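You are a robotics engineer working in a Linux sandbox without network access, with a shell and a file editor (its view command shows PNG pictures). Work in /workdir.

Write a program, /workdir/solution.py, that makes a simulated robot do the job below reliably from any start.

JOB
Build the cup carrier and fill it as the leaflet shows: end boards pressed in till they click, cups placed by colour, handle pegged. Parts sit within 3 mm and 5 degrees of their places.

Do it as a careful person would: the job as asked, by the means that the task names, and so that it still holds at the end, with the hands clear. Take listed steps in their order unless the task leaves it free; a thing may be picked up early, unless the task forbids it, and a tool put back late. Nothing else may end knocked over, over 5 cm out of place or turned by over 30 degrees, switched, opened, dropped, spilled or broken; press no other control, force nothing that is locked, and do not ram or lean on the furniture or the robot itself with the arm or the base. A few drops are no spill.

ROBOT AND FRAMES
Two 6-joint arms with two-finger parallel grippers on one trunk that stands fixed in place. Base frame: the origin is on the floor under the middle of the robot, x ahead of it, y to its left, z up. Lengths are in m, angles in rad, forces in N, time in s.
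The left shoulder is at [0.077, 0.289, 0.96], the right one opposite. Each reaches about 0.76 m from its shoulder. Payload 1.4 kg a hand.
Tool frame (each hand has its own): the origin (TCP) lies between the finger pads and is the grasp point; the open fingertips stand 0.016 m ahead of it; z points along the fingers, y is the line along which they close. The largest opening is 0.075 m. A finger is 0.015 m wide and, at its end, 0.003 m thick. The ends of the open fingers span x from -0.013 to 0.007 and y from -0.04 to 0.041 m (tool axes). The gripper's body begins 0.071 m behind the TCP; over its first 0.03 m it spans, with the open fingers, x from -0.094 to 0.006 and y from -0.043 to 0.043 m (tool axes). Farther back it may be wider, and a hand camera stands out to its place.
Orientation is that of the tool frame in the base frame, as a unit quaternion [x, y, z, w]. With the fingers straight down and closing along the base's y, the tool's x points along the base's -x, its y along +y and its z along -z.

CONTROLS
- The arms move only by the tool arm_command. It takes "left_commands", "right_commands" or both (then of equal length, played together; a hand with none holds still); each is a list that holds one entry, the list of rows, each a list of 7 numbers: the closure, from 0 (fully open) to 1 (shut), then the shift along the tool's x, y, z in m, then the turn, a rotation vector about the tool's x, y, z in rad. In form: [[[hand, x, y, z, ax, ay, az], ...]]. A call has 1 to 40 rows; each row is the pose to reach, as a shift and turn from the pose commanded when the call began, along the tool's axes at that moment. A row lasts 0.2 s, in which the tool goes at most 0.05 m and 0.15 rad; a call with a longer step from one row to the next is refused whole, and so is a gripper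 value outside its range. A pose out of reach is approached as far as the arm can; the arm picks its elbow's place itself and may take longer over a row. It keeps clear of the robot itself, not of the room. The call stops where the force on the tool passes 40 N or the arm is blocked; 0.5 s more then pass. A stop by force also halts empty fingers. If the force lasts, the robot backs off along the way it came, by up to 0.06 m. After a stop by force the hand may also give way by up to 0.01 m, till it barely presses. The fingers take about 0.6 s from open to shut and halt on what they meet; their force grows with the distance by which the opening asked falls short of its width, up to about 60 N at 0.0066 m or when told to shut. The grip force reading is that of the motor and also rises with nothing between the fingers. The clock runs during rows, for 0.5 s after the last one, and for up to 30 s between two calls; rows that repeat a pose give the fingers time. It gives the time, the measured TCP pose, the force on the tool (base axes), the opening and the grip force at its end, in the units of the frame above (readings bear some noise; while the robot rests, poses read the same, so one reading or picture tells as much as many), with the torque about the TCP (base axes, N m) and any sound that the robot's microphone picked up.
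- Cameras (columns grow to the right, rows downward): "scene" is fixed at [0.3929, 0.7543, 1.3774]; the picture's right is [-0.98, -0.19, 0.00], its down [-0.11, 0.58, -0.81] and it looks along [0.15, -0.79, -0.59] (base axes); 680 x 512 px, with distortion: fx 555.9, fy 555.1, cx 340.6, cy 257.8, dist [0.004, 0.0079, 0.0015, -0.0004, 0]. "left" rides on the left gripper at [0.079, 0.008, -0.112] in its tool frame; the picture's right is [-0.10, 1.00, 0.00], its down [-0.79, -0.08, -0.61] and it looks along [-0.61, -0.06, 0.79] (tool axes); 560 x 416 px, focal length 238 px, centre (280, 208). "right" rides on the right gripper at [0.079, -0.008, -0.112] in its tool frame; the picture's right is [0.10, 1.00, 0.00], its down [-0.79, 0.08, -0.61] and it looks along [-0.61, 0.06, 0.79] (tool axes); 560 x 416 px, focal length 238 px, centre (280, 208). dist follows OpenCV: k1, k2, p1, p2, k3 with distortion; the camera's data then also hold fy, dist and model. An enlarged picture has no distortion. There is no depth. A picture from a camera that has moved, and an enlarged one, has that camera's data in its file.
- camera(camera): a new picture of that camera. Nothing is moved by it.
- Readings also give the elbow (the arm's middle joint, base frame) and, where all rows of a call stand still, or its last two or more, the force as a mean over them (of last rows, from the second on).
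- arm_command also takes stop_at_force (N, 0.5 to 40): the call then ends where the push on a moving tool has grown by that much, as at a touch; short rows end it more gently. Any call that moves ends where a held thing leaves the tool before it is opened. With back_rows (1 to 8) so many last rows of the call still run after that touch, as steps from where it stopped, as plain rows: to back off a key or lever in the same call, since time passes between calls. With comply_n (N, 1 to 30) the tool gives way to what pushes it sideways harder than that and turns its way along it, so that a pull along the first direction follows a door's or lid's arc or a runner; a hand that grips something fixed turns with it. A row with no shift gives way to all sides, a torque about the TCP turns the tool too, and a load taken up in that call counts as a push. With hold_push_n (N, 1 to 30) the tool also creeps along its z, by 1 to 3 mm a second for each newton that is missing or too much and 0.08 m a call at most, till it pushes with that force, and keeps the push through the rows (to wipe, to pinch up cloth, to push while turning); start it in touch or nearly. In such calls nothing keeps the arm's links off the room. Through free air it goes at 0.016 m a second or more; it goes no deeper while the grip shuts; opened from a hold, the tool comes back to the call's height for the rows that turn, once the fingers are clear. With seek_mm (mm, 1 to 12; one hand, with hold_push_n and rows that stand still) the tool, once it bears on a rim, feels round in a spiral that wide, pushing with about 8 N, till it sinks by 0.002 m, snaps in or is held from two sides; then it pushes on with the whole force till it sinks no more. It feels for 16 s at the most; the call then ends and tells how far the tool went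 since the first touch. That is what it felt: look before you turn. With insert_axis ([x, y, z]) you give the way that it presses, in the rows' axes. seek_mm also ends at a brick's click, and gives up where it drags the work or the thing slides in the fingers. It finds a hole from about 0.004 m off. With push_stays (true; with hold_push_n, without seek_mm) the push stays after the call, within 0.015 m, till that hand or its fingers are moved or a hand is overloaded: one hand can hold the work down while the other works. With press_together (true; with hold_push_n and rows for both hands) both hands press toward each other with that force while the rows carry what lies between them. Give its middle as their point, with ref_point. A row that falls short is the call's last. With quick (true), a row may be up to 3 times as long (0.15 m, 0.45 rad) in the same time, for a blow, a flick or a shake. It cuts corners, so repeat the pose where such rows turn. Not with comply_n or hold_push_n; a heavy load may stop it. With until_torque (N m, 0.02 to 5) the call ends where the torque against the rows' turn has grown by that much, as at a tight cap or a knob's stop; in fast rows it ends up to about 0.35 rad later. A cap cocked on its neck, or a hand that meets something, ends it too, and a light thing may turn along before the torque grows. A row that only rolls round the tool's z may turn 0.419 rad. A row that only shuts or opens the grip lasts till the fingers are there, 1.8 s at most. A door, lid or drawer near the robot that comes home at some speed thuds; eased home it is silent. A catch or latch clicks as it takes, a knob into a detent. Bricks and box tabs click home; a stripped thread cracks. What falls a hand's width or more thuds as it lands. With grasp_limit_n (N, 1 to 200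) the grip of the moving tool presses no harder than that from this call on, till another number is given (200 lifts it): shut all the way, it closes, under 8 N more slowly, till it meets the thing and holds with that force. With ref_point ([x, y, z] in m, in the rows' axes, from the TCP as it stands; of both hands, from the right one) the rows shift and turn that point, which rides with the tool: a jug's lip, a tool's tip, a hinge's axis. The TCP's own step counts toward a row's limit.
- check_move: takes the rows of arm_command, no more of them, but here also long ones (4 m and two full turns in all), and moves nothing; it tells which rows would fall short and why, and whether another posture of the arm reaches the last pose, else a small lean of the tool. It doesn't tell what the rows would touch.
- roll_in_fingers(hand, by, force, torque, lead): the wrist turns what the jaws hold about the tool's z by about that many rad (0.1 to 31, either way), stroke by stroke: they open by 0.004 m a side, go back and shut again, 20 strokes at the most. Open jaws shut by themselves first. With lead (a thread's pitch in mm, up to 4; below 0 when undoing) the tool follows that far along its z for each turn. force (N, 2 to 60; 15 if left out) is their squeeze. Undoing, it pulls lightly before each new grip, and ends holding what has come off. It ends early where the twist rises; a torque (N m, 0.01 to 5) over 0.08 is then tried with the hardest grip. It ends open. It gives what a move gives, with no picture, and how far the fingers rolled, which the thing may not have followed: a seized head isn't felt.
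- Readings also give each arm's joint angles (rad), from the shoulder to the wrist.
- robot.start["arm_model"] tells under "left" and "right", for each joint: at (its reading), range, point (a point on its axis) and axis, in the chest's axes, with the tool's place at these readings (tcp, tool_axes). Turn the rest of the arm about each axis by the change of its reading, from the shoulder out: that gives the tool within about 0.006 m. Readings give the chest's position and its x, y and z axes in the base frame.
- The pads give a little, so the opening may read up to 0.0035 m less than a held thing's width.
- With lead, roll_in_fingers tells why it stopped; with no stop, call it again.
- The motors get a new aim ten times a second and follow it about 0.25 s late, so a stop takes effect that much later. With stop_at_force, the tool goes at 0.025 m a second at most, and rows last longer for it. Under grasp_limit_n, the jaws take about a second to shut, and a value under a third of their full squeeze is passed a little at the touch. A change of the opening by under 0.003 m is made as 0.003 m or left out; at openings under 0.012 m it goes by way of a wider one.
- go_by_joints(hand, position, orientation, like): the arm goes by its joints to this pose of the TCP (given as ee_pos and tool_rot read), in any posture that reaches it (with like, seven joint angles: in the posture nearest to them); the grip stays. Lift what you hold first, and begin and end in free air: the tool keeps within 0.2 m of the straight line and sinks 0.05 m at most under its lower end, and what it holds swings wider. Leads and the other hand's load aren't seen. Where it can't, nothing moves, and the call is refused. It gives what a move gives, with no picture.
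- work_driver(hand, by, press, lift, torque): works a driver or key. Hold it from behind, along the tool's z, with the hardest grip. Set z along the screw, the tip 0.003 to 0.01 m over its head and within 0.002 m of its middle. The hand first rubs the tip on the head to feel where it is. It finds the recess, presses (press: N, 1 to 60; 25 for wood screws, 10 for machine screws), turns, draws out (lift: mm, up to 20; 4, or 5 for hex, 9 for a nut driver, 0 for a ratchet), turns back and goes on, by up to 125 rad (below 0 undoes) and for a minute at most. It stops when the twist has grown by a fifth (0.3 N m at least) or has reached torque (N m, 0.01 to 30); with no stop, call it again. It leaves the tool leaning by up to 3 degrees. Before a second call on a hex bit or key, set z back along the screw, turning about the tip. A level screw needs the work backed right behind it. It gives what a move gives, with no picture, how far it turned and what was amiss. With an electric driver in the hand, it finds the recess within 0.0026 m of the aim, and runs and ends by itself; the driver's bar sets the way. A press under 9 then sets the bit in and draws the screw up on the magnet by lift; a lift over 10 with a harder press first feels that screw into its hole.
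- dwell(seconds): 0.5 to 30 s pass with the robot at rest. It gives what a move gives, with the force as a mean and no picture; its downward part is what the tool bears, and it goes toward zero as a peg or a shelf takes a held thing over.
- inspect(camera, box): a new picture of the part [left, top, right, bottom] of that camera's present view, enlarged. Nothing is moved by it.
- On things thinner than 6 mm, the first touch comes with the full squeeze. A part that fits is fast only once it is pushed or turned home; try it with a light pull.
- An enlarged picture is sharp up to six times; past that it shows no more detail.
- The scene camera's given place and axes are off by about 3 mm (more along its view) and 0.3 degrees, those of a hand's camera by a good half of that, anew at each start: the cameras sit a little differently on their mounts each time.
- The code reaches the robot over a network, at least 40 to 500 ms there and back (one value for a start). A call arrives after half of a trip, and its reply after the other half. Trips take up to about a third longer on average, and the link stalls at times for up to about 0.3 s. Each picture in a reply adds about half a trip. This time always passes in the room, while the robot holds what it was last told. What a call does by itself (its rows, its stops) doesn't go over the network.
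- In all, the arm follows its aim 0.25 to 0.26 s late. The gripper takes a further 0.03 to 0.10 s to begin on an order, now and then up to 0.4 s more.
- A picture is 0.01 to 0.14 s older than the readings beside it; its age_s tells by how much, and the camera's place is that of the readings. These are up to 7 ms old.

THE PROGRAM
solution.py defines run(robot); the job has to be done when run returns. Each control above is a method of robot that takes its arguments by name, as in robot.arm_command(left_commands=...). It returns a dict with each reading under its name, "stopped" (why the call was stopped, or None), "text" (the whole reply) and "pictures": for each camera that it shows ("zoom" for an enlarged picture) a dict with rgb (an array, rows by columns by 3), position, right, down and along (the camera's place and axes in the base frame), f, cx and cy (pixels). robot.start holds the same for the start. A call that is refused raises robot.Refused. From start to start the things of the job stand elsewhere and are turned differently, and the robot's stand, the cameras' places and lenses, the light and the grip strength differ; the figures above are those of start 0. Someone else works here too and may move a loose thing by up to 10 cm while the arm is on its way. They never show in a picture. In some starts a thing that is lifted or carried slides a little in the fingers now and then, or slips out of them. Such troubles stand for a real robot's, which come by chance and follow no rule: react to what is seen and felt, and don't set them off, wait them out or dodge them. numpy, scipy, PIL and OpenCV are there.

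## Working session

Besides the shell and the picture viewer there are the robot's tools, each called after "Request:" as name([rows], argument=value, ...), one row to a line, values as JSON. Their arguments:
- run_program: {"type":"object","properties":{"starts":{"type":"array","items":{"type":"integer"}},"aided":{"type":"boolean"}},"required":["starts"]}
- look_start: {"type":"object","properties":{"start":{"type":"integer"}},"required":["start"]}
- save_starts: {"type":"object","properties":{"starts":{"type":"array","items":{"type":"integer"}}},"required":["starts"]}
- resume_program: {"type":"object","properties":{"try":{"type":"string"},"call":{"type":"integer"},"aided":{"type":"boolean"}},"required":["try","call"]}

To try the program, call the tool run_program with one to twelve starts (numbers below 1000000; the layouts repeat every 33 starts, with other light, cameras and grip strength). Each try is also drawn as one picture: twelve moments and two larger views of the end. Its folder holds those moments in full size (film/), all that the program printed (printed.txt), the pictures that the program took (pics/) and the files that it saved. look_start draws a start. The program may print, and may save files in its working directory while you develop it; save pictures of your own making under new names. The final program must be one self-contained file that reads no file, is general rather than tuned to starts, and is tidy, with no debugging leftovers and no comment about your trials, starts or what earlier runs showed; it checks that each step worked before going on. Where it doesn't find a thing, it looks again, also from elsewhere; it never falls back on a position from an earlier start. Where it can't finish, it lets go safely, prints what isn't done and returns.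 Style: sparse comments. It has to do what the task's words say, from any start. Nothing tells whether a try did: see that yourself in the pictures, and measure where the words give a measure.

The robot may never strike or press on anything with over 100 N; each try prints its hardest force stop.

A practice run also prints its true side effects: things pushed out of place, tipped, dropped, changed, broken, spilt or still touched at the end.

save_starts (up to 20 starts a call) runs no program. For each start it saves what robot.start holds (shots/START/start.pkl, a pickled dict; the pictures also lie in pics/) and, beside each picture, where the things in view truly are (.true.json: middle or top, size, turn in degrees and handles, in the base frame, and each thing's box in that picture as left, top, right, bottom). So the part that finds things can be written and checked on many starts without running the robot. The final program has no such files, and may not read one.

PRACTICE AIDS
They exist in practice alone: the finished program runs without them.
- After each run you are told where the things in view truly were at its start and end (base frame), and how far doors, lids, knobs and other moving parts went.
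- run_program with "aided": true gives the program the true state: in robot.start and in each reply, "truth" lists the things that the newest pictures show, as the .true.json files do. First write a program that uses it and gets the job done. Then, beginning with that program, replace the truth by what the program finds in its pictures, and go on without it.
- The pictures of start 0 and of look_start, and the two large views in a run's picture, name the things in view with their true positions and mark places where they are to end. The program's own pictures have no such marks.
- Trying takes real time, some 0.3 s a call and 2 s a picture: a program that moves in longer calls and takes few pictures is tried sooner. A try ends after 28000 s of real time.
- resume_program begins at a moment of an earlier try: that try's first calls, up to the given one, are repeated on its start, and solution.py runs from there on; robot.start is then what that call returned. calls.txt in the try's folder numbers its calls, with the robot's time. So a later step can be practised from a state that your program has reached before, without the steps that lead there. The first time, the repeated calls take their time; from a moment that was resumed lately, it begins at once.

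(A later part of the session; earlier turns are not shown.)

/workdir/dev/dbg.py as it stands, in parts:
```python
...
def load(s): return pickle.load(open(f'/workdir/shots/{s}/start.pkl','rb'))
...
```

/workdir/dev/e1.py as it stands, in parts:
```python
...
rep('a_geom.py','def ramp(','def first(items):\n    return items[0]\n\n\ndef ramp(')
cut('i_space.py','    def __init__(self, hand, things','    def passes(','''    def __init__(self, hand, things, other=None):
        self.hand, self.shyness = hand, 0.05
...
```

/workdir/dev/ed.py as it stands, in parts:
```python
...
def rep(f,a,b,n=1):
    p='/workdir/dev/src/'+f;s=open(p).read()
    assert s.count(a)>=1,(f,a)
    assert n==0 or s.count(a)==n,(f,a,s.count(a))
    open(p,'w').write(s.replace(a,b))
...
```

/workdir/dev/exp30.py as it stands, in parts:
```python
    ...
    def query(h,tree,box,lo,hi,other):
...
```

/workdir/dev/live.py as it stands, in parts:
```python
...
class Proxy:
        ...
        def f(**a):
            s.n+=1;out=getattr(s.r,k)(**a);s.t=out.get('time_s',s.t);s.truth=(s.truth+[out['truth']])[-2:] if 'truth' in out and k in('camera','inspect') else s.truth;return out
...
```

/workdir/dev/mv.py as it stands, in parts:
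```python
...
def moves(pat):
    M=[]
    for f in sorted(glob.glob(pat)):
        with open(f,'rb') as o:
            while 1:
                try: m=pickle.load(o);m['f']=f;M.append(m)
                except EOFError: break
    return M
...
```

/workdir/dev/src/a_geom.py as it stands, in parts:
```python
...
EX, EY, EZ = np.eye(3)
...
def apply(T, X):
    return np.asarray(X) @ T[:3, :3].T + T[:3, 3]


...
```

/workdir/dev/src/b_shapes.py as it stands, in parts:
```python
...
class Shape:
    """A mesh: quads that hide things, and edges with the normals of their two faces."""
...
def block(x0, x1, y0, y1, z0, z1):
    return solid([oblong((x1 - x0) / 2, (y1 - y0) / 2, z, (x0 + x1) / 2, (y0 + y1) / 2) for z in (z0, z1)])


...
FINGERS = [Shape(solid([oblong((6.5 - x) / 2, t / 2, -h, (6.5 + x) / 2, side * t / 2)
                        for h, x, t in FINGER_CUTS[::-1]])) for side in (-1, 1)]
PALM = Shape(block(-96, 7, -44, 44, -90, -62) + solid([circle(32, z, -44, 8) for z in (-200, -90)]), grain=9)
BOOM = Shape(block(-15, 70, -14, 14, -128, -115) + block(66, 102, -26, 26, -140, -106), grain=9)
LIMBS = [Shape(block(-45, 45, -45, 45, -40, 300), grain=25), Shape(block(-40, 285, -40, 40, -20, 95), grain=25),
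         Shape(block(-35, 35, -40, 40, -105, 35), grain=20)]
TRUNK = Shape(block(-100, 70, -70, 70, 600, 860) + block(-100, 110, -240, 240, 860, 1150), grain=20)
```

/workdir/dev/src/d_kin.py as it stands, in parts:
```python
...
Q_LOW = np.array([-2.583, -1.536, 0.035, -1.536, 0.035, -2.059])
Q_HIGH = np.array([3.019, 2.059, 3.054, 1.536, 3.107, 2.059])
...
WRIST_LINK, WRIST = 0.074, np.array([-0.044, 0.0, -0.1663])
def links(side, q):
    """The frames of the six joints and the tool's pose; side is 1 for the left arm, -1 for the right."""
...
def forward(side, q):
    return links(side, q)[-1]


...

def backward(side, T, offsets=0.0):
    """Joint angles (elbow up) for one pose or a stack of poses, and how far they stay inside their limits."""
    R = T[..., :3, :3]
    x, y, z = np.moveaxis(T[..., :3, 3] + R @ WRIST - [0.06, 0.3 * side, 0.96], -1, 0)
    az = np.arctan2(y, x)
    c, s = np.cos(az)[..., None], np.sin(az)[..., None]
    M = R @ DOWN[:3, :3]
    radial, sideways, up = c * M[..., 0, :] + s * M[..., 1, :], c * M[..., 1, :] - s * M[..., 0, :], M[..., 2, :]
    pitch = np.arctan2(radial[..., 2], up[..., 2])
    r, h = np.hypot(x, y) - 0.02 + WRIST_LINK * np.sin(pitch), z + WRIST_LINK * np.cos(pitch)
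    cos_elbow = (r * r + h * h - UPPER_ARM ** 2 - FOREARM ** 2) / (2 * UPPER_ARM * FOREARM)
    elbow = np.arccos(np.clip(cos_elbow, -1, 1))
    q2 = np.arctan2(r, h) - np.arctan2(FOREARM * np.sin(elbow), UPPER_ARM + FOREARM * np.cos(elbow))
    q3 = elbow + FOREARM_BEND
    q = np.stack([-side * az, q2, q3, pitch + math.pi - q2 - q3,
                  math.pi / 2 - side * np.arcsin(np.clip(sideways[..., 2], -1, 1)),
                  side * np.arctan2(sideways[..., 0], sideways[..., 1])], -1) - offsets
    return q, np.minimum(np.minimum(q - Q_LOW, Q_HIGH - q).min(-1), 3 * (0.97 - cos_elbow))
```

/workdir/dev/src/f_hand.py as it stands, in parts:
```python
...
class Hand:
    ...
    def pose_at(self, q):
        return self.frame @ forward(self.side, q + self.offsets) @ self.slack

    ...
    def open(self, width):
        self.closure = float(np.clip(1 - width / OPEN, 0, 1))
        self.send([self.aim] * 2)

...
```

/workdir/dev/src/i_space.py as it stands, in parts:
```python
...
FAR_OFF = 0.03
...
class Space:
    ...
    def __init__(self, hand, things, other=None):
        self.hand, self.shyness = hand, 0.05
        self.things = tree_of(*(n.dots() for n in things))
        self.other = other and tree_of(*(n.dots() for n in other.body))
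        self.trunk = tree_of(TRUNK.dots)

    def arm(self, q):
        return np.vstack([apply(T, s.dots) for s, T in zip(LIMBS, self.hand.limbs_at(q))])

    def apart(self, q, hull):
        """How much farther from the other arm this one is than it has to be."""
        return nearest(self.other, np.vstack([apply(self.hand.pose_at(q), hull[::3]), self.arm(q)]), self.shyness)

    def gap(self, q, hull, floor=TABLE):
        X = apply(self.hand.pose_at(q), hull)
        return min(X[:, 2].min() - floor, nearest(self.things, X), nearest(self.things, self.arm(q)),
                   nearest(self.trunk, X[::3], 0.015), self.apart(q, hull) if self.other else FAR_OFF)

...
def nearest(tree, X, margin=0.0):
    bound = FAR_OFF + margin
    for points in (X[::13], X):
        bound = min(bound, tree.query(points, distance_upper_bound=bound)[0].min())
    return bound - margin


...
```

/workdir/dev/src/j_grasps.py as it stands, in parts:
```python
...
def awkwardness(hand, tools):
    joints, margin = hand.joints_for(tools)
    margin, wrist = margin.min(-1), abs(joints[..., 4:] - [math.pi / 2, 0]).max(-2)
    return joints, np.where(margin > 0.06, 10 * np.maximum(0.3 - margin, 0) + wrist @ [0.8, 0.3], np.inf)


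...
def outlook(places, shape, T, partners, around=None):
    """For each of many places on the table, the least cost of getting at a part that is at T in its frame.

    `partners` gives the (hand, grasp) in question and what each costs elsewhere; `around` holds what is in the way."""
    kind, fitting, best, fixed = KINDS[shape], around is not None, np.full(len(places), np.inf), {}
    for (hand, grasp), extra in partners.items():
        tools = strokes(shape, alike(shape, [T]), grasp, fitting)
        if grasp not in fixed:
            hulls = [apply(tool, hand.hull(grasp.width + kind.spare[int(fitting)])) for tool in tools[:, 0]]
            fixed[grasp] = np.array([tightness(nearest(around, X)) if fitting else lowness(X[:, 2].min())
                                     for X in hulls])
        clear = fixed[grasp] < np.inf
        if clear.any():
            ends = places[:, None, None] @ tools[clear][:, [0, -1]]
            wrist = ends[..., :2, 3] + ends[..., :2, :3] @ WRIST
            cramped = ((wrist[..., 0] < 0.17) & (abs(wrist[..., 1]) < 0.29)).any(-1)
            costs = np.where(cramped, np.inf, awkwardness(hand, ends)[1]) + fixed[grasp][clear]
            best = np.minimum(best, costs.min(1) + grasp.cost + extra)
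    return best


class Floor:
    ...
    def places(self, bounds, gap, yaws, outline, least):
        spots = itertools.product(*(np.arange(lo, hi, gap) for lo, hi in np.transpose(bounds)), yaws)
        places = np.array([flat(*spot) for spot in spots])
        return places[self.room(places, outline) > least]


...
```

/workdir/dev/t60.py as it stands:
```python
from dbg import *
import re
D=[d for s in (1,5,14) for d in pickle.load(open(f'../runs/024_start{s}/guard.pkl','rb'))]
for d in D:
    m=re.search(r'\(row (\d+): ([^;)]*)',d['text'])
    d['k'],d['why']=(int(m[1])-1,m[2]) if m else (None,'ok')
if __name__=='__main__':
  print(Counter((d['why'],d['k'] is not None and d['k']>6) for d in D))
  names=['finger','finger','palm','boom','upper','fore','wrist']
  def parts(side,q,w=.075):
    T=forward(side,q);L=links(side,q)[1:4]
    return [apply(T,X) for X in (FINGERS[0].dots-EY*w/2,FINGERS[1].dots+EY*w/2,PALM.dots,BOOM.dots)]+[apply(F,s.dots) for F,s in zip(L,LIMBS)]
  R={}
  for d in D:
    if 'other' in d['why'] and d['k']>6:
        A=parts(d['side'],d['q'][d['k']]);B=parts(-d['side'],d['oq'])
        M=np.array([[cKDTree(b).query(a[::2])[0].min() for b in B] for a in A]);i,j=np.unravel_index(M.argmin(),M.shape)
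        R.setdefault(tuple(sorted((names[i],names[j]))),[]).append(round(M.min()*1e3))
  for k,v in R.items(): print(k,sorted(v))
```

```bash
cd /workdir/dev; cp -r src bak/src_023; cat > e6.py <<'E'
from ed import *
rep('b_shapes.py','''         Shape(block(-35, 35, -40, 40, -105, 35), grain=20)]
TRUNK = Shape(block(-100, 70, -70, 70, 600, 860) + block(-100, 110, -240, 240, 860, 1150), grain=20)''',
'''         Shape(block(-35, 42, -40, 40, -105, 38) + block(42, 100, -30, 30, -102, -25), grain=20)]
TRUNK = Shape(block(-100, 155, -390, 390, 795, 855) + block(-60, 20, -40, 40, 855, 1400)
              + block(0, 115, 245, 355, 855, 990) + block(0, 115, -355, -245, 855, 990), grain=15)''')
rep('d_kin.py','''def backward(side, T, offsets=0.0):
    """Joint angles (elbow up) for one pose or a stack of poses, and how far they stay inside their limits."""''',
'''def off_shelf(x, z):
    """The distance from the shelf on which the arms stand."""
    return np.hypot(np.maximum(x - 0.162, 0), np.maximum(z - 0.86, 0))


def backward(side, T, offsets=0.0):
    """Joint angles (elbow up) for one pose or a stack of poses, and how far they stay inside their limits."""''')
rep('d_kin.py','''    return q, np.minimum(np.minimum(q - Q_LOW, Q_HIGH - q).min(-1), 3 * (0.97 - cos_elbow))''',
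'''    palm = T[..., :3, 3] + R @ [-0.044, 0, -0.07]
    room = np.minimum.reduce([off_shelf(0.06 + (r + 0.02) * c[..., 0], 0.96 + h) - 0.048,
                              off_shelf(0.06 + x, 0.96 + z) - 0.04, off_shelf(palm[..., 0], palm[..., 2]) - 0.045])
    return q, np.minimum.reduce([np.minimum(q - Q_LOW, Q_HIGH - q).min(-1), 3 * (0.97 - cos_elbow), 10 * room])''')
rep('j_grasps.py','''            ends = places[:, None, None] @ tools[clear][:, [0, -1]]
            wrist = ends[..., :2, 3] + ends[..., :2, :3] @ WRIST
            cramped = ((wrist[..., 0] < 0.17) & (abs(wrist[..., 1]) < 0.29)).any(-1)
            costs = np.where(cramped, np.inf, awkwardness(hand, ends)[1]) + fixed[grasp][clear]
''','''            costs = awkwardness(hand, places[:, None, None] @ tools[clear][:, [0, -1]])[1] + fixed[grasp][clear]
''')
E
cat ed.py; python e6.py; OMP_NUM_THREADS=1 python t60.py; cat > t63.py <<'E'
from t60 import *
tr=cKDTree(TRUNK.dots)
def g(d,j):
    q=d['q'][j];T=forward(d['side'],q);X=apply(T,np.vstack([FINGERS[0].dots-EY*.0375,FINGERS[1].dots+EY*.0375,PALM.dots,BOOM.dots]))[::3]
    L=links(d['side'],q)
    return tr.query(X)[0].min()*1e3,tr.query(apply(L[3],LIMBS[2].dots))[0].min()*1e3,tr.query(apply(L[2],LIMBS[1].dots))[0].min()*1e3,backward(d['side'],T)[1]*100
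A=np.array([g(d,d['k']) for d in D if 'body' in d['why'] and d['k']>6])
print(np.percentile(A[:,:2].min(1),[0,5,50,90,95,99,100]),np.percentile(A[:,:3].min(1),[0,5,50,90,95,99,100]),np.percentile(A[:,3],[0,5,50,90,95,100]))
print(A[A[:,:2].min(1)>14])
B=np.array([g(d,38) for d in D if d['why']=='ok']);print(np.sort(B[:,:2].min(1))[:20],np.sort(B[:,3])[:20])
E
OMP_NUM_THREADS=1 python t63.py
```

```text
import sys
def rep(f,a,b,n=1):
    p='/workdir/dev/src/'+f;s=open(p).read()
    assert s.count(a)>=1,(f,a)
    assert n==0 or s.count(a)==n,(f,a,s.count(a))
    open(p,'w').write(s.replace(a,b))
def cut(f,a,z,b):
    "replace from the start of a up to (not including) z; z=None: to the end"
    p='/workdir/dev/src/'+f;s=open(p).read()
    assert s.count(a)==1,(f,a,s.count(a))
    i=s.index(a);j=len(s) if z is None else s.index(z,i+1)
    open(p,'w').write(s[:i]+b+s[j:])
Counter({('ok', False): 784, ("the arm would meet the robot's body", True): 211, ('the arm would meet the other arm', True): 67, ("the arm would meet the robot's body", False): 15, ('the arm would meet the other arm', False): 2, ('joint 4 at its end (1 is at the shoulder', False): 1})
('finger', 'wrist') [1, 1, 1, 1, 1, 1, 1, 1, 1, 1, 2, 2, 2, 2, 2, 2, 2, 2, 2, 2, 2, 2, 2, 2, 3, 3, 3, 3, 3, 3, 3, 3, 3, 4, 4, 4, 4, 4, 5, 6, 7, 9, 10]
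('finger', 'finger') [8]
('fore', 'wrist') [2, 8, 23]
('palm', 'wrist') [1, 2]
('wrist', 'wrist') [2, 5, 5, 5, 8, 10]
('finger', 'upper') [4]
('finger', 'fore') [2, 2, 2, 10, 24, 30]
('upper', 'wrist') [6, 10]
('boom', 'wrist') [1, 1, 3]
[ 0.6929  1.9219  4.9051  7.9189  8.7889 11.3414 12.0982] [ 0.6929  1.9219  4.7155  7.9189  8.7889 11.3414 12.0982] [-14.5598  -5.3707  29.3509  55.8044  69.272  101.9024]
[]
[0.994  1.5017 1.7576 1.8738 2.0346 2.0953 2.098  2.1031 2.1086 2.1614 2.5023 2.5709 2.6652 2.7238 2.7937 2.8028 2.8729 3.0412 3.0824 3.0882] [-5.8482 -5.5381 -3.8537 -3.001  -2.5114 -0.8734 -0.2656  3.0137  3.215   3.2176  3.3092  3.674   3.6906  3.7264  3.7992  3.9743  4.1157  4.2463  4.6326  4.641 ]
```

```bash
cd /workdir/dev; cat > e7.py <<'E'
from ed import *
rep('i_space.py','hand, 0.05','hand, 0.035')
rep('i_space.py','''        X = apply(self.hand.pose_at(q), hull)
        return min(X[:, 2].min() - floor, nearest(self.things, X), nearest(self.things, self.arm(q)),
                   nearest(self.trunk, X[::3], 0.015), self.apart(q, hull) if self.other else FAR_OFF)''',
'''        X, arm = apply(self.hand.pose_at(q), hull), self.arm(q)
        return min(X[:, 2].min() - floor, nearest(self.things, X), nearest(self.things, arm),
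                   nearest(self.trunk, np.vstack([X[::3], arm[-len(LIMBS[2].dots):]]), 0.014),
                   self.apart(q, hull) if self.other else FAR_OFF)''')
E
python e7.py; cd ../runs; grep -n "UPSET\|PLAN\|SITS" 023_start2/log.txt | cut -c1-170 | head -24; grep -h "reply" 023_*/log.txt | cut -d' ' -f7- | sed 's/[0-9.]\+/N/g' | sort | uniq -c | sort -rn | head -20
```

```text
17:32 25s PLAN long slat left True 1.8 [  0.8   0.   44.    0.  180.    0. ] 0.013729866917131073 0.020000549852395834 [0.4818 1.0272 1.0722 0.9502 1.5726 0.4838]
38:59 86s SITS long slat 0.0007134198466051375
51:76 130s PLAN long slat left True 1.9 [  0.8   0.   44.    0.  180.    0. ] 0.013554851540615667 0.020000549852395612 [ 0.9373  0.5843  1.8948  0.5712  1.5623 -0.6276]
73:106 175s SITS long slat 0.0006518808454888252
75:106 175s PLAN long slat left True 2.0 [  0.8   0.   44.    0.  180.    0. ] 0.013623212818682295 0.02000811071536187 [ 0.8152  0.7032  1.6797  0.671   1.5583 -0.7529]
99:137 226s SITS long slat 0.0009480229142367707
101:137 226s PLAN cross slat left True 3.3 [ 26.    0.   44.5   0.  175.    0. ] 0.014130190754325755 0.013704852850867819 [0.5763 0.6323 1.7542 0.5778 1.6065 0.5706]
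126:171 272s SITS cross slat 0.0011397673606210897
129:171 272s PLAN cross slat left True 10.2 [  37.7    0.    48.5   -0.  -173.    -0. ] 0.00669548095033148 0.005120562469890159 [0.636  0.9725 1.1586 1.0242 1.4921 0.628
137:183 300s UPSET the left hand was held up on its way
139:183 300s PLAN cross slat left True 6.3 [  37.7    0.    48.5   -0.  -173.    -0. ] None 0.005120562469890241 [0.6386 0.96   1.1732 1.0158 1.4898 0.6283]
146:188 313s UPSET the cross slat slid in the fingers
148:188 313s PLAN cross slat left True 3.3 [ 31.3   0.   47.6   0.  155.    0. ] None 0.01452624542953196 [0.7836 0.5762 1.8489 0.3026 1.8586 0.7339]
168:214 351s SITS cross slat 0.0006270248034571708
170:214 351s PLAN end board left True 2.8 [  -0.    -2.5  119.9 -122.   122.    10.7] 0.019740762799188738 0.03 [ 0.9103  0.7018  1.3287  0.8864  1.4611 -0.6542]
178:226 382s UPSET the left hand was held up on its way
180:226 382s PLAN end board left True 2.0 [  -0.    -2.5  119.9 -122.   122.    10.7] None 0.03 [ 0.912   0.6991  1.3384  0.8742  1.4654 -0.6535]
206:259 434s SITS end board 0.001089138669792327
208:259 434s PLAN end board left True 0.6 [ -3.2   0.  112.    0.  180.    0. ] 0.03 0.03 [0.4484 0.413  1.8479 0.7825 1.5644 0.444 ]
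238:298 490s SITS end board 0.0005972980406665782
241:298 490s PLAN blue cup right True 2.1 [ -2.2   0.   72.    0.  180.    0. ] 0.03 0.01328152914560679 [ 0.9098  0.727   1.464   0.9453  1.5989 -0.6187]
268:334 558s SITS blue cup 0.0018132220284646835
270:334 558s PLAN green cup right True 2.8 [ -4.5   0.   72.9   0.  146.    0. ] 0.03 0.010298965299761311 [1.013  0.6407 1.7033 0.2102 1.5797 0.0251]
301:375 627s SITS green cup 0.0008050926095059603
     18 right right hand out of reach, approached as far as the arm can: row N (row N: the arm would meet the robot's body; short by N m and N rad)
     14 left heard: snap
      8 left left hand out of reach, approached as far as the arm can: row N (row N: the arm would meet the other arm; short by N m and N rad)
      6 left left hand out of reach, approached as far as the arm can: row N (row N: the arm would meet the robot's body; short by N m and N rad)
      3 left stopped in row N (left hand): the held thing left the tool; the commanded pose is now the measured one
      1 right stopped in row N (right hand): the held thing left the tool; the commanded pose is now the measured one
```

```bash
cd /workdir/runs; sed -n '129,148p;170,182p' 023_start2/log.txt | cut -c1-220; cd ../dev; cat > t64.py <<'E'
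from dbg import *
def stream(f):
    with open(f,'rb') as o:
        while True:
            try: yield pickle.load(o)
            except EOFError: return
if __name__=='__main__':
  for m in stream('../runs/023_start2/moves.pkl'):
    if 178<=m['n']<=185 or 221<=m['n']<=228: print(m['n'],m['q0'].round(2),m['goal'].round(2),((m['q']-m['goal'])*1e3).round(),m['force'],m['pace'])
E
python t64.py; sed -n '180,184p;223,227p' ../runs/023_start2/calls.txt | cut -c1-200
```

```text
171 272s PLAN cross slat left True 10.2 [  37.7    0.    48.5   -0.  -173.    -0. ] 0.00669548095033148 0.005120562469890159 [0.636  0.9725 1.1586 1.0242 1.4921 0.6282]
172 275s travel left [0, 1, 0]
174 278s look [1.5] [0.73] 9 [-0.7  0.2  1.6 -0.4 -0.3 -0. ] [1.09, 1.17] 0.88 [0.88]
176 280s look [1.8] [0.78] 8 [ 0.  -0.1  1.1 -0.4 -0.  -0. ] [1.22, 1.22] 0.89 [0.89]
178 283s at [-0.4  0.4 -2.3 -0.2 -0.   0.1]
179 284s shut 0.007 [-0.2  0.8 -1.7 -0.2  0.1 -0. ]
180 287s travel right [0, 1, 0]
181 292s travel left [4, 2, 1]
183 300s UPSET the left hand was held up on its way
183 300s checkpoint
183 300s PLAN cross slat left True 6.3 [  37.7    0.    48.5   -0.  -173.    -0. ] None 0.005120562469890241 [0.6386 0.96   1.1732 1.0158 1.4898 0.6283]
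183 300s travel left [0, 2, 1]
185 307s watch 2.0 1850 [-0.0392  0.2739 -0.116 ]
185 307s travel right [0, 1, 0]
188 313s reconsidered [10.2  0.1  8.   1.   2.5 -0.2] [-6.2 -0.1  1.9 -0.  32.  -0.1] [0.51, 0.0, 0.44, 0.44, 0.43, 0.44, 0.43, 0.46, 0.48, 0.53, 0.43, 0.53, 0.52, 0.85, 0.61]
188 313s look [1.6, 3.2] [0.75, 0.82] 7 [ 0.7  0.7 -0.2 -0.  -0.3 -0.2] [ 1.3 -0.1 -1.4 -0.1  0.3  0.2] [0.87, 0.92, 0.93] 0.47 [0.8, 0.89]
188 313s      seen [-16.4   0.5  92.4   0.1  31.9   0. ] [ 0.  -0.1 -0.9] [-6.2 -0.1  1.9 -0.1 32.  -0.1]
188 313s UPSET the cross slat slid in the fingers
188 313s checkpoint
188 313s PLAN cross slat left True 3.3 [ 31.3   0.   47.6   0.  155.    0. ] None 0.01452624542953196 [0.7836 0.5762 1.8489 0.3026 1.8586 0.7339]
214 351s PLAN end board left True 2.8 [  -0.    -2.5  119.9 -122.   122.    10.7] 0.019740762799188738 0.03 [ 0.9103  0.7018  1.3287  0.8864  1.4611 -0.6542]
215 354s travel left [0, 2, 1]
218 361s look [1.2] [0.77] 3 [ 1.2 -0.8  0.   0.3  0.  -0.1] [1.0, 1.16] 0.77 [0.77]
220 362s look [2.2] [0.78] 3 [-0.5 -0.  -0.7  0.1 -0.1 -0. ] [1.16, 1.16] 0.77 [0.77]
221 364s at [-1.4 -0.  -1.5  0.2 -0.4 -0.1]
222 366s shut 0.0371 [-0.9  0.1 -0.2  0.4 -0.1 -0.2]
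223 369s travel right [0, 1, 0]
224 374s travel left [4, 2, 1]
226 382s UPSET the left hand was held up on its way
226 382s checkpoint
226 382s PLAN end board left True 2.0 [  -0.    -2.5  119.9 -122.   122.    10.7] None 0.03 [ 0.912   0.6991  1.3384  0.8742  1.4654 -0.6535]
226 382s travel left [4, 2, 1]
230 397s watch 1.9 1700 [-0.0911  0.3236 -0.1545]
178 [ 0.05  1.15  0.76  1.27  1.62 -0.5 ] [ 0.05  1.18  0.79  1.22  1.62 -0.5 ] [ 1. -1. -8.  7.  2. -0.] [1.3 0.3 0.8] 0.25
180 [ 0.05  1.18  0.77  1.23  1.62 -0.5 ] [ 0.05  1.15  0.65  1.38  1.62 -0.5 ] [  1. -10.  -7. -57.   1.   0.] [ 0.8 -0.2 -1.1] 0.3
181 [ 0.24  1.06  0.71  1.38  0.83 -1.13] [-0.6   0.18  1.55  1.41  1.57 -0.6 ] [-0.  0. -1.  2. -8. -1.] [ 1.7 -1.6  1.4] 1
182 [ 0.05  1.14  0.65  1.32  1.62 -0.5 ] [ 0.05  0.86  0.54  1.46  1.64 -0.5 ] [   0.   10.  -10. -128.   -4.    6.] [ 3.5 -0.1 -0.4] 0.6
183 [ 0.05  0.87  0.53  1.33  1.64 -0.49] [ 0.05  1.14  0.65  1.32  1.62 -0.5 ] [ -0.   7. -12.  -6.  -2. -14.] [ 1.5 -1.  -0.4] 0.5
184 [ 0.05  1.15  0.63  1.31  1.62 -0.52] [0.64 0.88 0.93 1.34 1.49 0.63] [ 0. -0.  5. 16.  5.  3.] [ 3.  -1.  -0.1] 1
185 [0.64 0.88 0.94 1.36 1.49 0.63] [0.64 0.89 1.04 1.22 1.49 0.63] [ -1.  -1. -10.  13.   3.   1.] [ 0.  -0.1 -0.9] 0.45
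221 [-0.21  0.78  1.06  1.08  1.7   0.8 ] [-0.22  0.81  1.16  0.97  1.7   0.8 ] [-1. -7.  5. -7.  3. -1.] [-0.8  0.6  0.5] 0.25
223 [-0.22  0.8   1.16  0.96  1.7   0.79] [-0.22  0.78  1.02  1.13  1.7   0.79] [-2.  6. -4.  3. -3.  1.] [ 1.7  1.  -0.6] 0.3
224 [ 0.11  0.59  1.39  1.04  0.83 -0.95] [-0.6   0.18  1.55  1.41  1.57 -0.6 ] [ 1.  3. -0. -7. -4. -2.] [ 1.9 -1.1  1. ] 1
225 [-0.22  0.79  1.01  1.13  1.69  0.8 ] [-0.22  0.71  0.55  1.46  1.69  0.8 ] [  -0.  -11.   -3. -104.   -4.    1.] [-2.4 -0.1 -2. ] 0.6
226 [-0.22  0.7   0.55  1.36  1.68  0.8 ] [-0.22  0.79  1.01  1.13  1.69  0.8 ] [ -3.  19. -10.  14.  -0.   0.] [ 2.6  0.6 -0.5] 0.5
227 [-0.23  0.81  1.    1.14  1.69  0.8 ] [-0.23  0.71  0.56  1.47  1.69  0.8 ] [  -2.   -1.    3. -102.   -3.    2.] [-1.3  0.6 -2.3] 0.6
180 286.7 s arm_command
181 292.5 s arm_command
182 296.2 s arm_command
183 300.4 s arm_command
184 305.4 s arm_command
223 368.6 s arm_command
224 373.5 s arm_command
225 377.9 s arm_command
226 381.9 s arm_command
227 386.4 s arm_command
```

```bash
cd /workdir/dev; cat > t65.py <<'E'
from t64 import *
M=[(f.split('/')[2],m) for f in sorted(glob.glob('../runs/02[23]_*/moves.pkl')) for m in stream(f) if m['free']]
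print(len(M))
for r,m in M:
    e=m['q']-m['goal']
    if abs(e).max()>0.04: print(r,m['n'],m['side'],m['goal'].round(2),(e*1e3).round(),m['force'],m['load'],forward(m['side'],m['q'])[:3,3].round(3))
print()
for r,m in M:
    e=m['q']-m['goal']
    if m['goal'][2]<.72 and m['goal'][3]>1.3: print(r,m['n'],m['side'],m['goal'].round(2),(e*1e3).round(),m['load'],forward(m['side'],m['q'])[:3,3].round(3))
E
python t65.py | head -70
```

```text
3971
022_start0 351 -1 [ 0.55  0.8   1.14  1.09  1.42 -0.81] [-18. -22.  13.  53.  34.  -6.] [-1.5 -3.5  0.1] green cup [ 0.448 -0.086  0.872]
022_start0 354 -1 [ 0.55  0.81  1.13  1.1   1.43 -0.8 ] [-17. -11.  -5.  62.  28.  -9.] [-2.7 -4.7  2.6] green cup [ 0.448 -0.085  0.872]
022_start0 355 -1 [ 0.55  0.81  1.13  1.1   1.43 -0.8 ] [-16.  -9.  -7.  63.  30. -10.] [-2.2 -6.2  3.6] green cup [ 0.449 -0.085  0.872]
022_start1 898 1 [0.18 0.79 0.76 0.61 1.48 0.02] [  0.  34. -45.  29.  -6.  -7.] [ 2.  -0.7  0.4] peg [0.674 0.17  1.033]
022_start1 1016 -1 [ 0.56  0.88  0.65  0.98  0.84 -0.75] [ -1. -19.  47. -13.   9.  -6.] [-2.7 -1.3 -1.3] None [0.49  0.075 0.995]
022_start1 1124 1 [-0.09  0.82  1.18  1.23  1.12  1.5 ] [  6.  -6. -14.  21. -53.   0.] [ 0.  -1.4  3.2] peg [0.509 0.219 0.901]
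022_start1 1125 1 [-0.09  0.82  1.18  1.23  1.12  1.5 ] [  6.  -7. -12.  18. -54.   1.] [ 0.6 -0.7  5.5] peg [0.509 0.219 0.901]
022_start1 1126 1 [-0.09  0.82  1.18  1.23  1.12  1.5 ] [  4.  -8.  -6.  13. -60.   0.] [-0.5  0.2  5.1] peg [0.509 0.219 0.901]
022_start1 1127 1 [-0.09  0.82  1.18  1.23  1.12  1.5 ] [  2.  -9.  -2.   9. -63.   1.] [-0.9 -0.5  5.3] peg [0.509 0.22  0.901]
022_start1 1156 1 [-0.08  0.82  1.16  1.25  1.16  1.52] [ -2.  -6.   5.  -7. -74.  -3.] [0.8 0.2 3.9] peg [0.509 0.218 0.9  ]
022_start1 1157 1 [-0.08  0.82  1.16  1.25  1.16  1.52] [ -0.  -6.  -3.   1. -65.  -4.] [-2.3 -0.3  3.6] peg [0.509 0.219 0.901]
022_start1 1158 1 [-0.08  0.82  1.16  1.25  1.16  1.52] [ -5.  -9.   3.  -5. -70.  -1.] [2.1 0.4 8.5] peg [0.51  0.22  0.901]
022_start1 1159 1 [-0.08  0.82  1.16  1.25  1.16  1.52] [  0.  -8.   3.  -5. -68.  -1.] [-1.2 -0.2  5.7] peg [0.51  0.218 0.901]
022_start1 1194 1 [-0.07  0.85  1.12  1.28  1.18  1.53] [ -1. -11.  -9.   7. -80.  -3.] [-1.   0.8  7.3] peg [0.511 0.216 0.9  ]
022_start1 1195 1 [-0.07  0.85  1.12  1.28  1.18  1.53] [ -1. -13.  -9.   7. -81.  -3.] [ 0.3  0.7 10.6] peg [0.511 0.216 0.9  ]
022_start1 1196 1 [-0.07  0.85  1.12  1.28  1.18  1.53] [ -5. -11.  -6.   5. -91.  -2.] [ 0.5  1.  11.6] peg [0.512 0.216 0.9  ]
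022_start1 1197 1 [-0.07  0.85  1.12  1.28  1.18  1.53] [ -5.  -9.  -7.   4. -95.  -3.] [-2.3  0.6  9.7] peg [0.512 0.216 0.9  ]
022_start1 1229 1 [-0.09  0.83  1.19  1.23  1.11  1.5 ] [  4.   3.   2. -26. -82.   8.] [ 2.8 -1.1  5.6] peg [0.511 0.214 0.892]
022_start1 1230 1 [-0.09  0.83  1.19  1.23  1.11  1.5 ] [  5.   1.  -0. -24. -73.   2.] [ 1.5 -1.4  5.4] peg [0.51  0.214 0.892]
022_start1 1231 1 [-0.09  0.83  1.19  1.23  1.11  1.5 ] [  3.   2.   3. -23. -78.   5.] [ 1.4 -1.4  4.8] peg [0.51  0.214 0.892]
022_start1 1232 1 [-0.09  0.83  1.19  1.23  1.11  1.5 ] [  2.  -0.   1. -14. -69.   4.] [ 0.7 -2.3  4.2] peg [0.509 0.216 0.892]
022_start1 1276 1 [-0.06  0.78  1.25  1.17  1.17  1.53] [  2. -17.   1.   4. -47.   3.] [ 2.4 -0.4  3.7] peg [0.506 0.216 0.897]
022_start1 1277 1 [-0.06  0.78  1.25  1.17  1.17  1.53] [  1. -18.  -1.   4. -46.   4.] [-1.2 -0.6  5.3] peg [0.506 0.217 0.898]
022_start1 1278 1 [-0.06  0.78  1.25  1.17  1.17  1.53] [  2. -17.  -3.   5. -47.   1.] [-2.3 -0.2  5.7] peg [0.506 0.216 0.898]
022_start1 1279 1 [-0.06  0.78  1.25  1.17  1.17  1.53] [  2. -16.  -3.   6. -46.   1.] [-2.6 -0.1  6.7] peg [0.506 0.216 0.898]
022_start1 1317 1 [-0.07  0.81  1.23  1.18  1.15  1.53] [  1. -15.  -9.   4. -43.   3.] [-0.1  0.8  7.3] peg [0.507 0.216 0.892]
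022_start1 1318 1 [-0.07  0.81  1.23  1.18  1.15  1.53] [  4. -14.  -9.   4. -47.   4.] [-0.1  0.5  9.6] peg [0.507 0.214 0.892]
022_start1 1319 1 [-0.07  0.81  1.23  1.18  1.15  1.53] [ -3. -13.  -3.  -2. -57.  -0.] [-0.1 -0.6  9.9] peg [0.507 0.215 0.892]
022_start1 1320 1 [-0.07  0.81  1.23  1.18  1.15  1.53] [ -5. -13.   2.  -5. -68.  -1.] [-1.8  0.8  9.1] peg [0.507 0.215 0.892]
022_start1 1353 1 [-0.05  0.8   1.21  1.22  1.18  1.54] [-10.  -7.   1. -18. -67.  -2.] [-0.2  0.8  8.4] peg [0.507 0.214 0.891]
022_start1 1354 1 [-0.05  0.8   1.21  1.22  1.18  1.54] [ -7.  -7.  -3. -12. -59.  -1.] [-0.9  1.4  9.4] peg [0.506 0.214 0.891]
022_start1 1355 1 [-0.05  0.8   1.21  1.22  1.18  1.54] [ -8.  -8.  -3. -13. -60.  -2.] [1.1 1.9 8.7] peg [0.507 0.214 0.892]
022_start1 1356 1 [-0.05  0.8   1.21  1.22  1.18  1.54] [ -7.  -7.  -6. -10. -58.  -3.] [1.3 2.3 9.1] peg [0.506 0.214 0.892]
022_start1 1384 1 [-0.05  0.8   1.22  1.19  1.19  1.55] [ -2.  -5.  -1.   6. -50.   1.] [1.3 2.2 8.5] peg [0.506 0.212 0.89 ]
022_start1 1385 1 [-0.05  0.8   1.22  1.19  1.19  1.55] [ -2.  -7.  -3.   6. -50.   0.] [-0.2  2.1  9.8] peg [0.507 0.212 0.892]
022_start1 1386 1 [-0.05  0.8   1.22  1.19  1.19  1.55] [ -2.  -8.  -2.   6. -50.   0.] [ 0.9  1.  10.4] peg [0.507 0.212 0.891]
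022_start1 1387 1 [-0.05  0.8   1.22  1.19  1.19  1.55] [ -2.  -8.  -1.   5. -50.   1.] [ 1.5  1.9 11. ] peg [0.507 0.212 0.892]
022_start1 1396 -1 [1.08 0.61 0.65 0.92 2.08 0.69] [  7. -21.  42. -20.   2.  -4.] [-0.9 -1.6 -1. ] None [0.369 0.165 1.148]
022_start15 698 -1 [ 0.47  0.09  2.42 -0.28  1.27 -0.27] [ -2. -20. -13.  57.  -7. -10.] [-5.1 -3.9  8. ] handle bar [ 0.391 -0.087  0.885]
022_start16 342 1 [0.89 0.94 0.56 1.28 1.94 1.09] [ -2.  19. -44.  20.  -3.  -1.] [ 0.1 -0.1 -0.3] None [ 0.421 -0.106  0.96 ]
023_start1 278 1 [0.17 1.14 0.91 0.81 1.58 0.18] [  1. -17. -25.  43.   1.  -2.] [-0.9  0.8  7. ] None [0.581 0.205 0.781]
023_start1 300 1 [0.18 1.14 0.91 0.81 1.58 0.19] [ -1. -17. -25.  43.   1.  -2.] [-3.2  0.6  6.9] None [0.58  0.202 0.781]
023_start1 312 1 [0.18 1.17 0.86 1.07 1.55 0.21] [  2. -20. -19.  43.   2.  -1.] [-0.4 -0.1  6.2] None [0.525 0.204 0.782]
023_start2 182 1 [ 0.05  0.86  0.54  1.46  1.64 -0.5 ] [   0.   10.  -10. -128.   -4.    6.] [ 3.5 -0.1 -0.4] cross slat [0.573 0.304 0.995]
023_start2 225 1 [-0.22  0.71  0.55  1.46  1.69  0.8 ] [  -0.  -11.   -3. -104.   -4.    1.] [-2.4 -0.1 -2. ] end board [0.551 0.399 1.074]
023_start2 227 1 [-0.23  0.71  0.56  1.47  1.69  0.8 ] [  -2.   -1.    3. -102.   -3.    2.] [-1.3  0.6 -2.3] end board [0.549 0.402 1.06 ]
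023_start7 234 1 [-0.28  0.45  1.34  1.26  1.64 -0.02] [ 24.  52. -53.  20.  56.   6.] [-1.5 -1.3  0.6] None [0.414 0.416 0.956]
023_start7 235 1 [-0.28  0.48  1.58  0.99  1.64 -0.02] [ 14.  34. -42.  17.  50.  -3.] [ 0.1 -0.2  0.7] None [0.412 0.418 0.889]
023_start9 682 -1 [ 1.23  0.66  2.05 -1.12  2.46 -0.05] [ -0.  70. -42. 134.  -3.  -6.] [0.5 0.9 2.4] None [0.355 0.14  0.882]
023_start9 685 -1 [ 1.23  0.72  2.05 -1.22  2.46 -0.05] [  1.  36. -21. 110.  14.  -7.] [1.4 1.7 5.6] None [0.355 0.139 0.881]
023_start9 686 -1 [ 1.23  0.72  2.05 -1.22  2.46 -0.05] [ -3.  36. -20. 108.  12.  -9.] [0.2 0.9 4.6] None [0.356 0.138 0.881]
023_start9 701 -1 [ 1.23  0.64  2.08 -1.16  2.44 -0.02] [ -4.  65. -12.  88. -14.  12.] [1.8 1.9 1.3] None [0.351 0.137 0.883]
023_start9 704 -1 [ 1.22  0.71  2.07 -1.23  2.45 -0.05] [ 2. 37.  3. 57. -9. 16.] [-2.7 -1.1  6. ] None [0.353 0.137 0.882]
023_start9 705 -1 [ 1.22  0.71  2.07 -1.23  2.45 -0.05] [ 1. 38.  0. 63. -7. 15.] [-1.5 -0.1  3.3] None [0.354 0.136 0.882]
023_start9 720 -1 [ 1.23  0.65  2.08 -1.18  2.45 -0.04] [ -1.  61. -21. 118.  -8.  12.] [-0.4  0.   0.3] None [0.353 0.135 0.884]
023_start9 723 -1 [ 1.22  0.72  2.06 -1.23  2.46 -0.05] [  6.  42. -10.  64.  -4.   5.] [-2.2 -1.2  2.8] None [0.357 0.138 0.883]
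023_start9 724 -1 [ 1.22  0.72  2.06 -1.23  2.46 -0.05] [  3.  39. -12.  79.  -4.   9.] [-1.2  1.   1.6] None [0.357 0.137 0.883]
023_start9 739 -1 [ 1.22  0.66  2.07 -1.17  2.46 -0.04] [-4. 55. -2. 99. -9.  7.] [ 0.8  1.2 -0.9] None [0.357 0.13  0.884]
023_start9 742 -1 [ 1.22  0.41  2.   -0.7   2.45 -0.03] [ -8.  89. -40. 101.  -3.   5.] [ 0.2  0.5 -0.9] None [0.361 0.128 0.948]
023_start9 743 -1 [ 1.22  0.71  2.07 -1.07  2.45 -0.03] [ 0. -1.  4. -4. 43.  7.] [-3.3 -3.3  8.7] None [0.359 0.123 0.884]
023_start9 744 -1 [ 1.22  0.41  2.   -0.7   2.5  -0.03] [ -3.  80. -45. 116.   6.  12.] [-0.1  0.3 -1. ] None [0.361 0.122 0.953]
023_start9 746 -1 [ 1.22  0.4   2.01 -0.7   2.51 -0.01] [ -7.  78. -43. 111.  -1.  11.] [ 0.9 -0.7 -1.7] None [0.362 0.119 0.955]
023_start9 749 -1 [ 1.22  0.59  2.09 -0.93  2.54 -0.  ] [ -3.  41.  -2. 109.   4.  11.] [ 0.   0.1 -0.5] None [0.354 0.098 0.877]
023_start9 750 -1 [ 1.22  0.7   2.09 -1.04  2.54 -0.  ] [  4. -12.  12.  42.  41.  -7.] [-0.1 -1.3  6.3] None [0.355 0.099 0.874]
023_start9 751 -1 [ 1.22  0.48  2.08 -0.76  2.58 -0.01] [ -6.  55. -21. 112.   1.   9.] [-0.2 -0.2 -0.7] None [0.355 0.09  0.909]
023_start9 752 -1 [ 1.22  0.69  2.11 -1.    2.58 -0.01] [  2.  25.  13. 119.   3.  18.] [ 0.  -0.4  0.7] None [0.348 0.084 0.842]

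022_start0 339 1 [0.87 0.98 0.54 1.31 1.94 0.89] [ -1.  20. -21.  15.   1.   0.] None [ 0.422 -0.085  0.937]
022_start0 341 -1 [ 0.56  0.71  0.64  1.5   1.42 -0.79] [ 0.  5.  7. -2. -0.  5.] green cup [ 0.452 -0.062  1.025]
```

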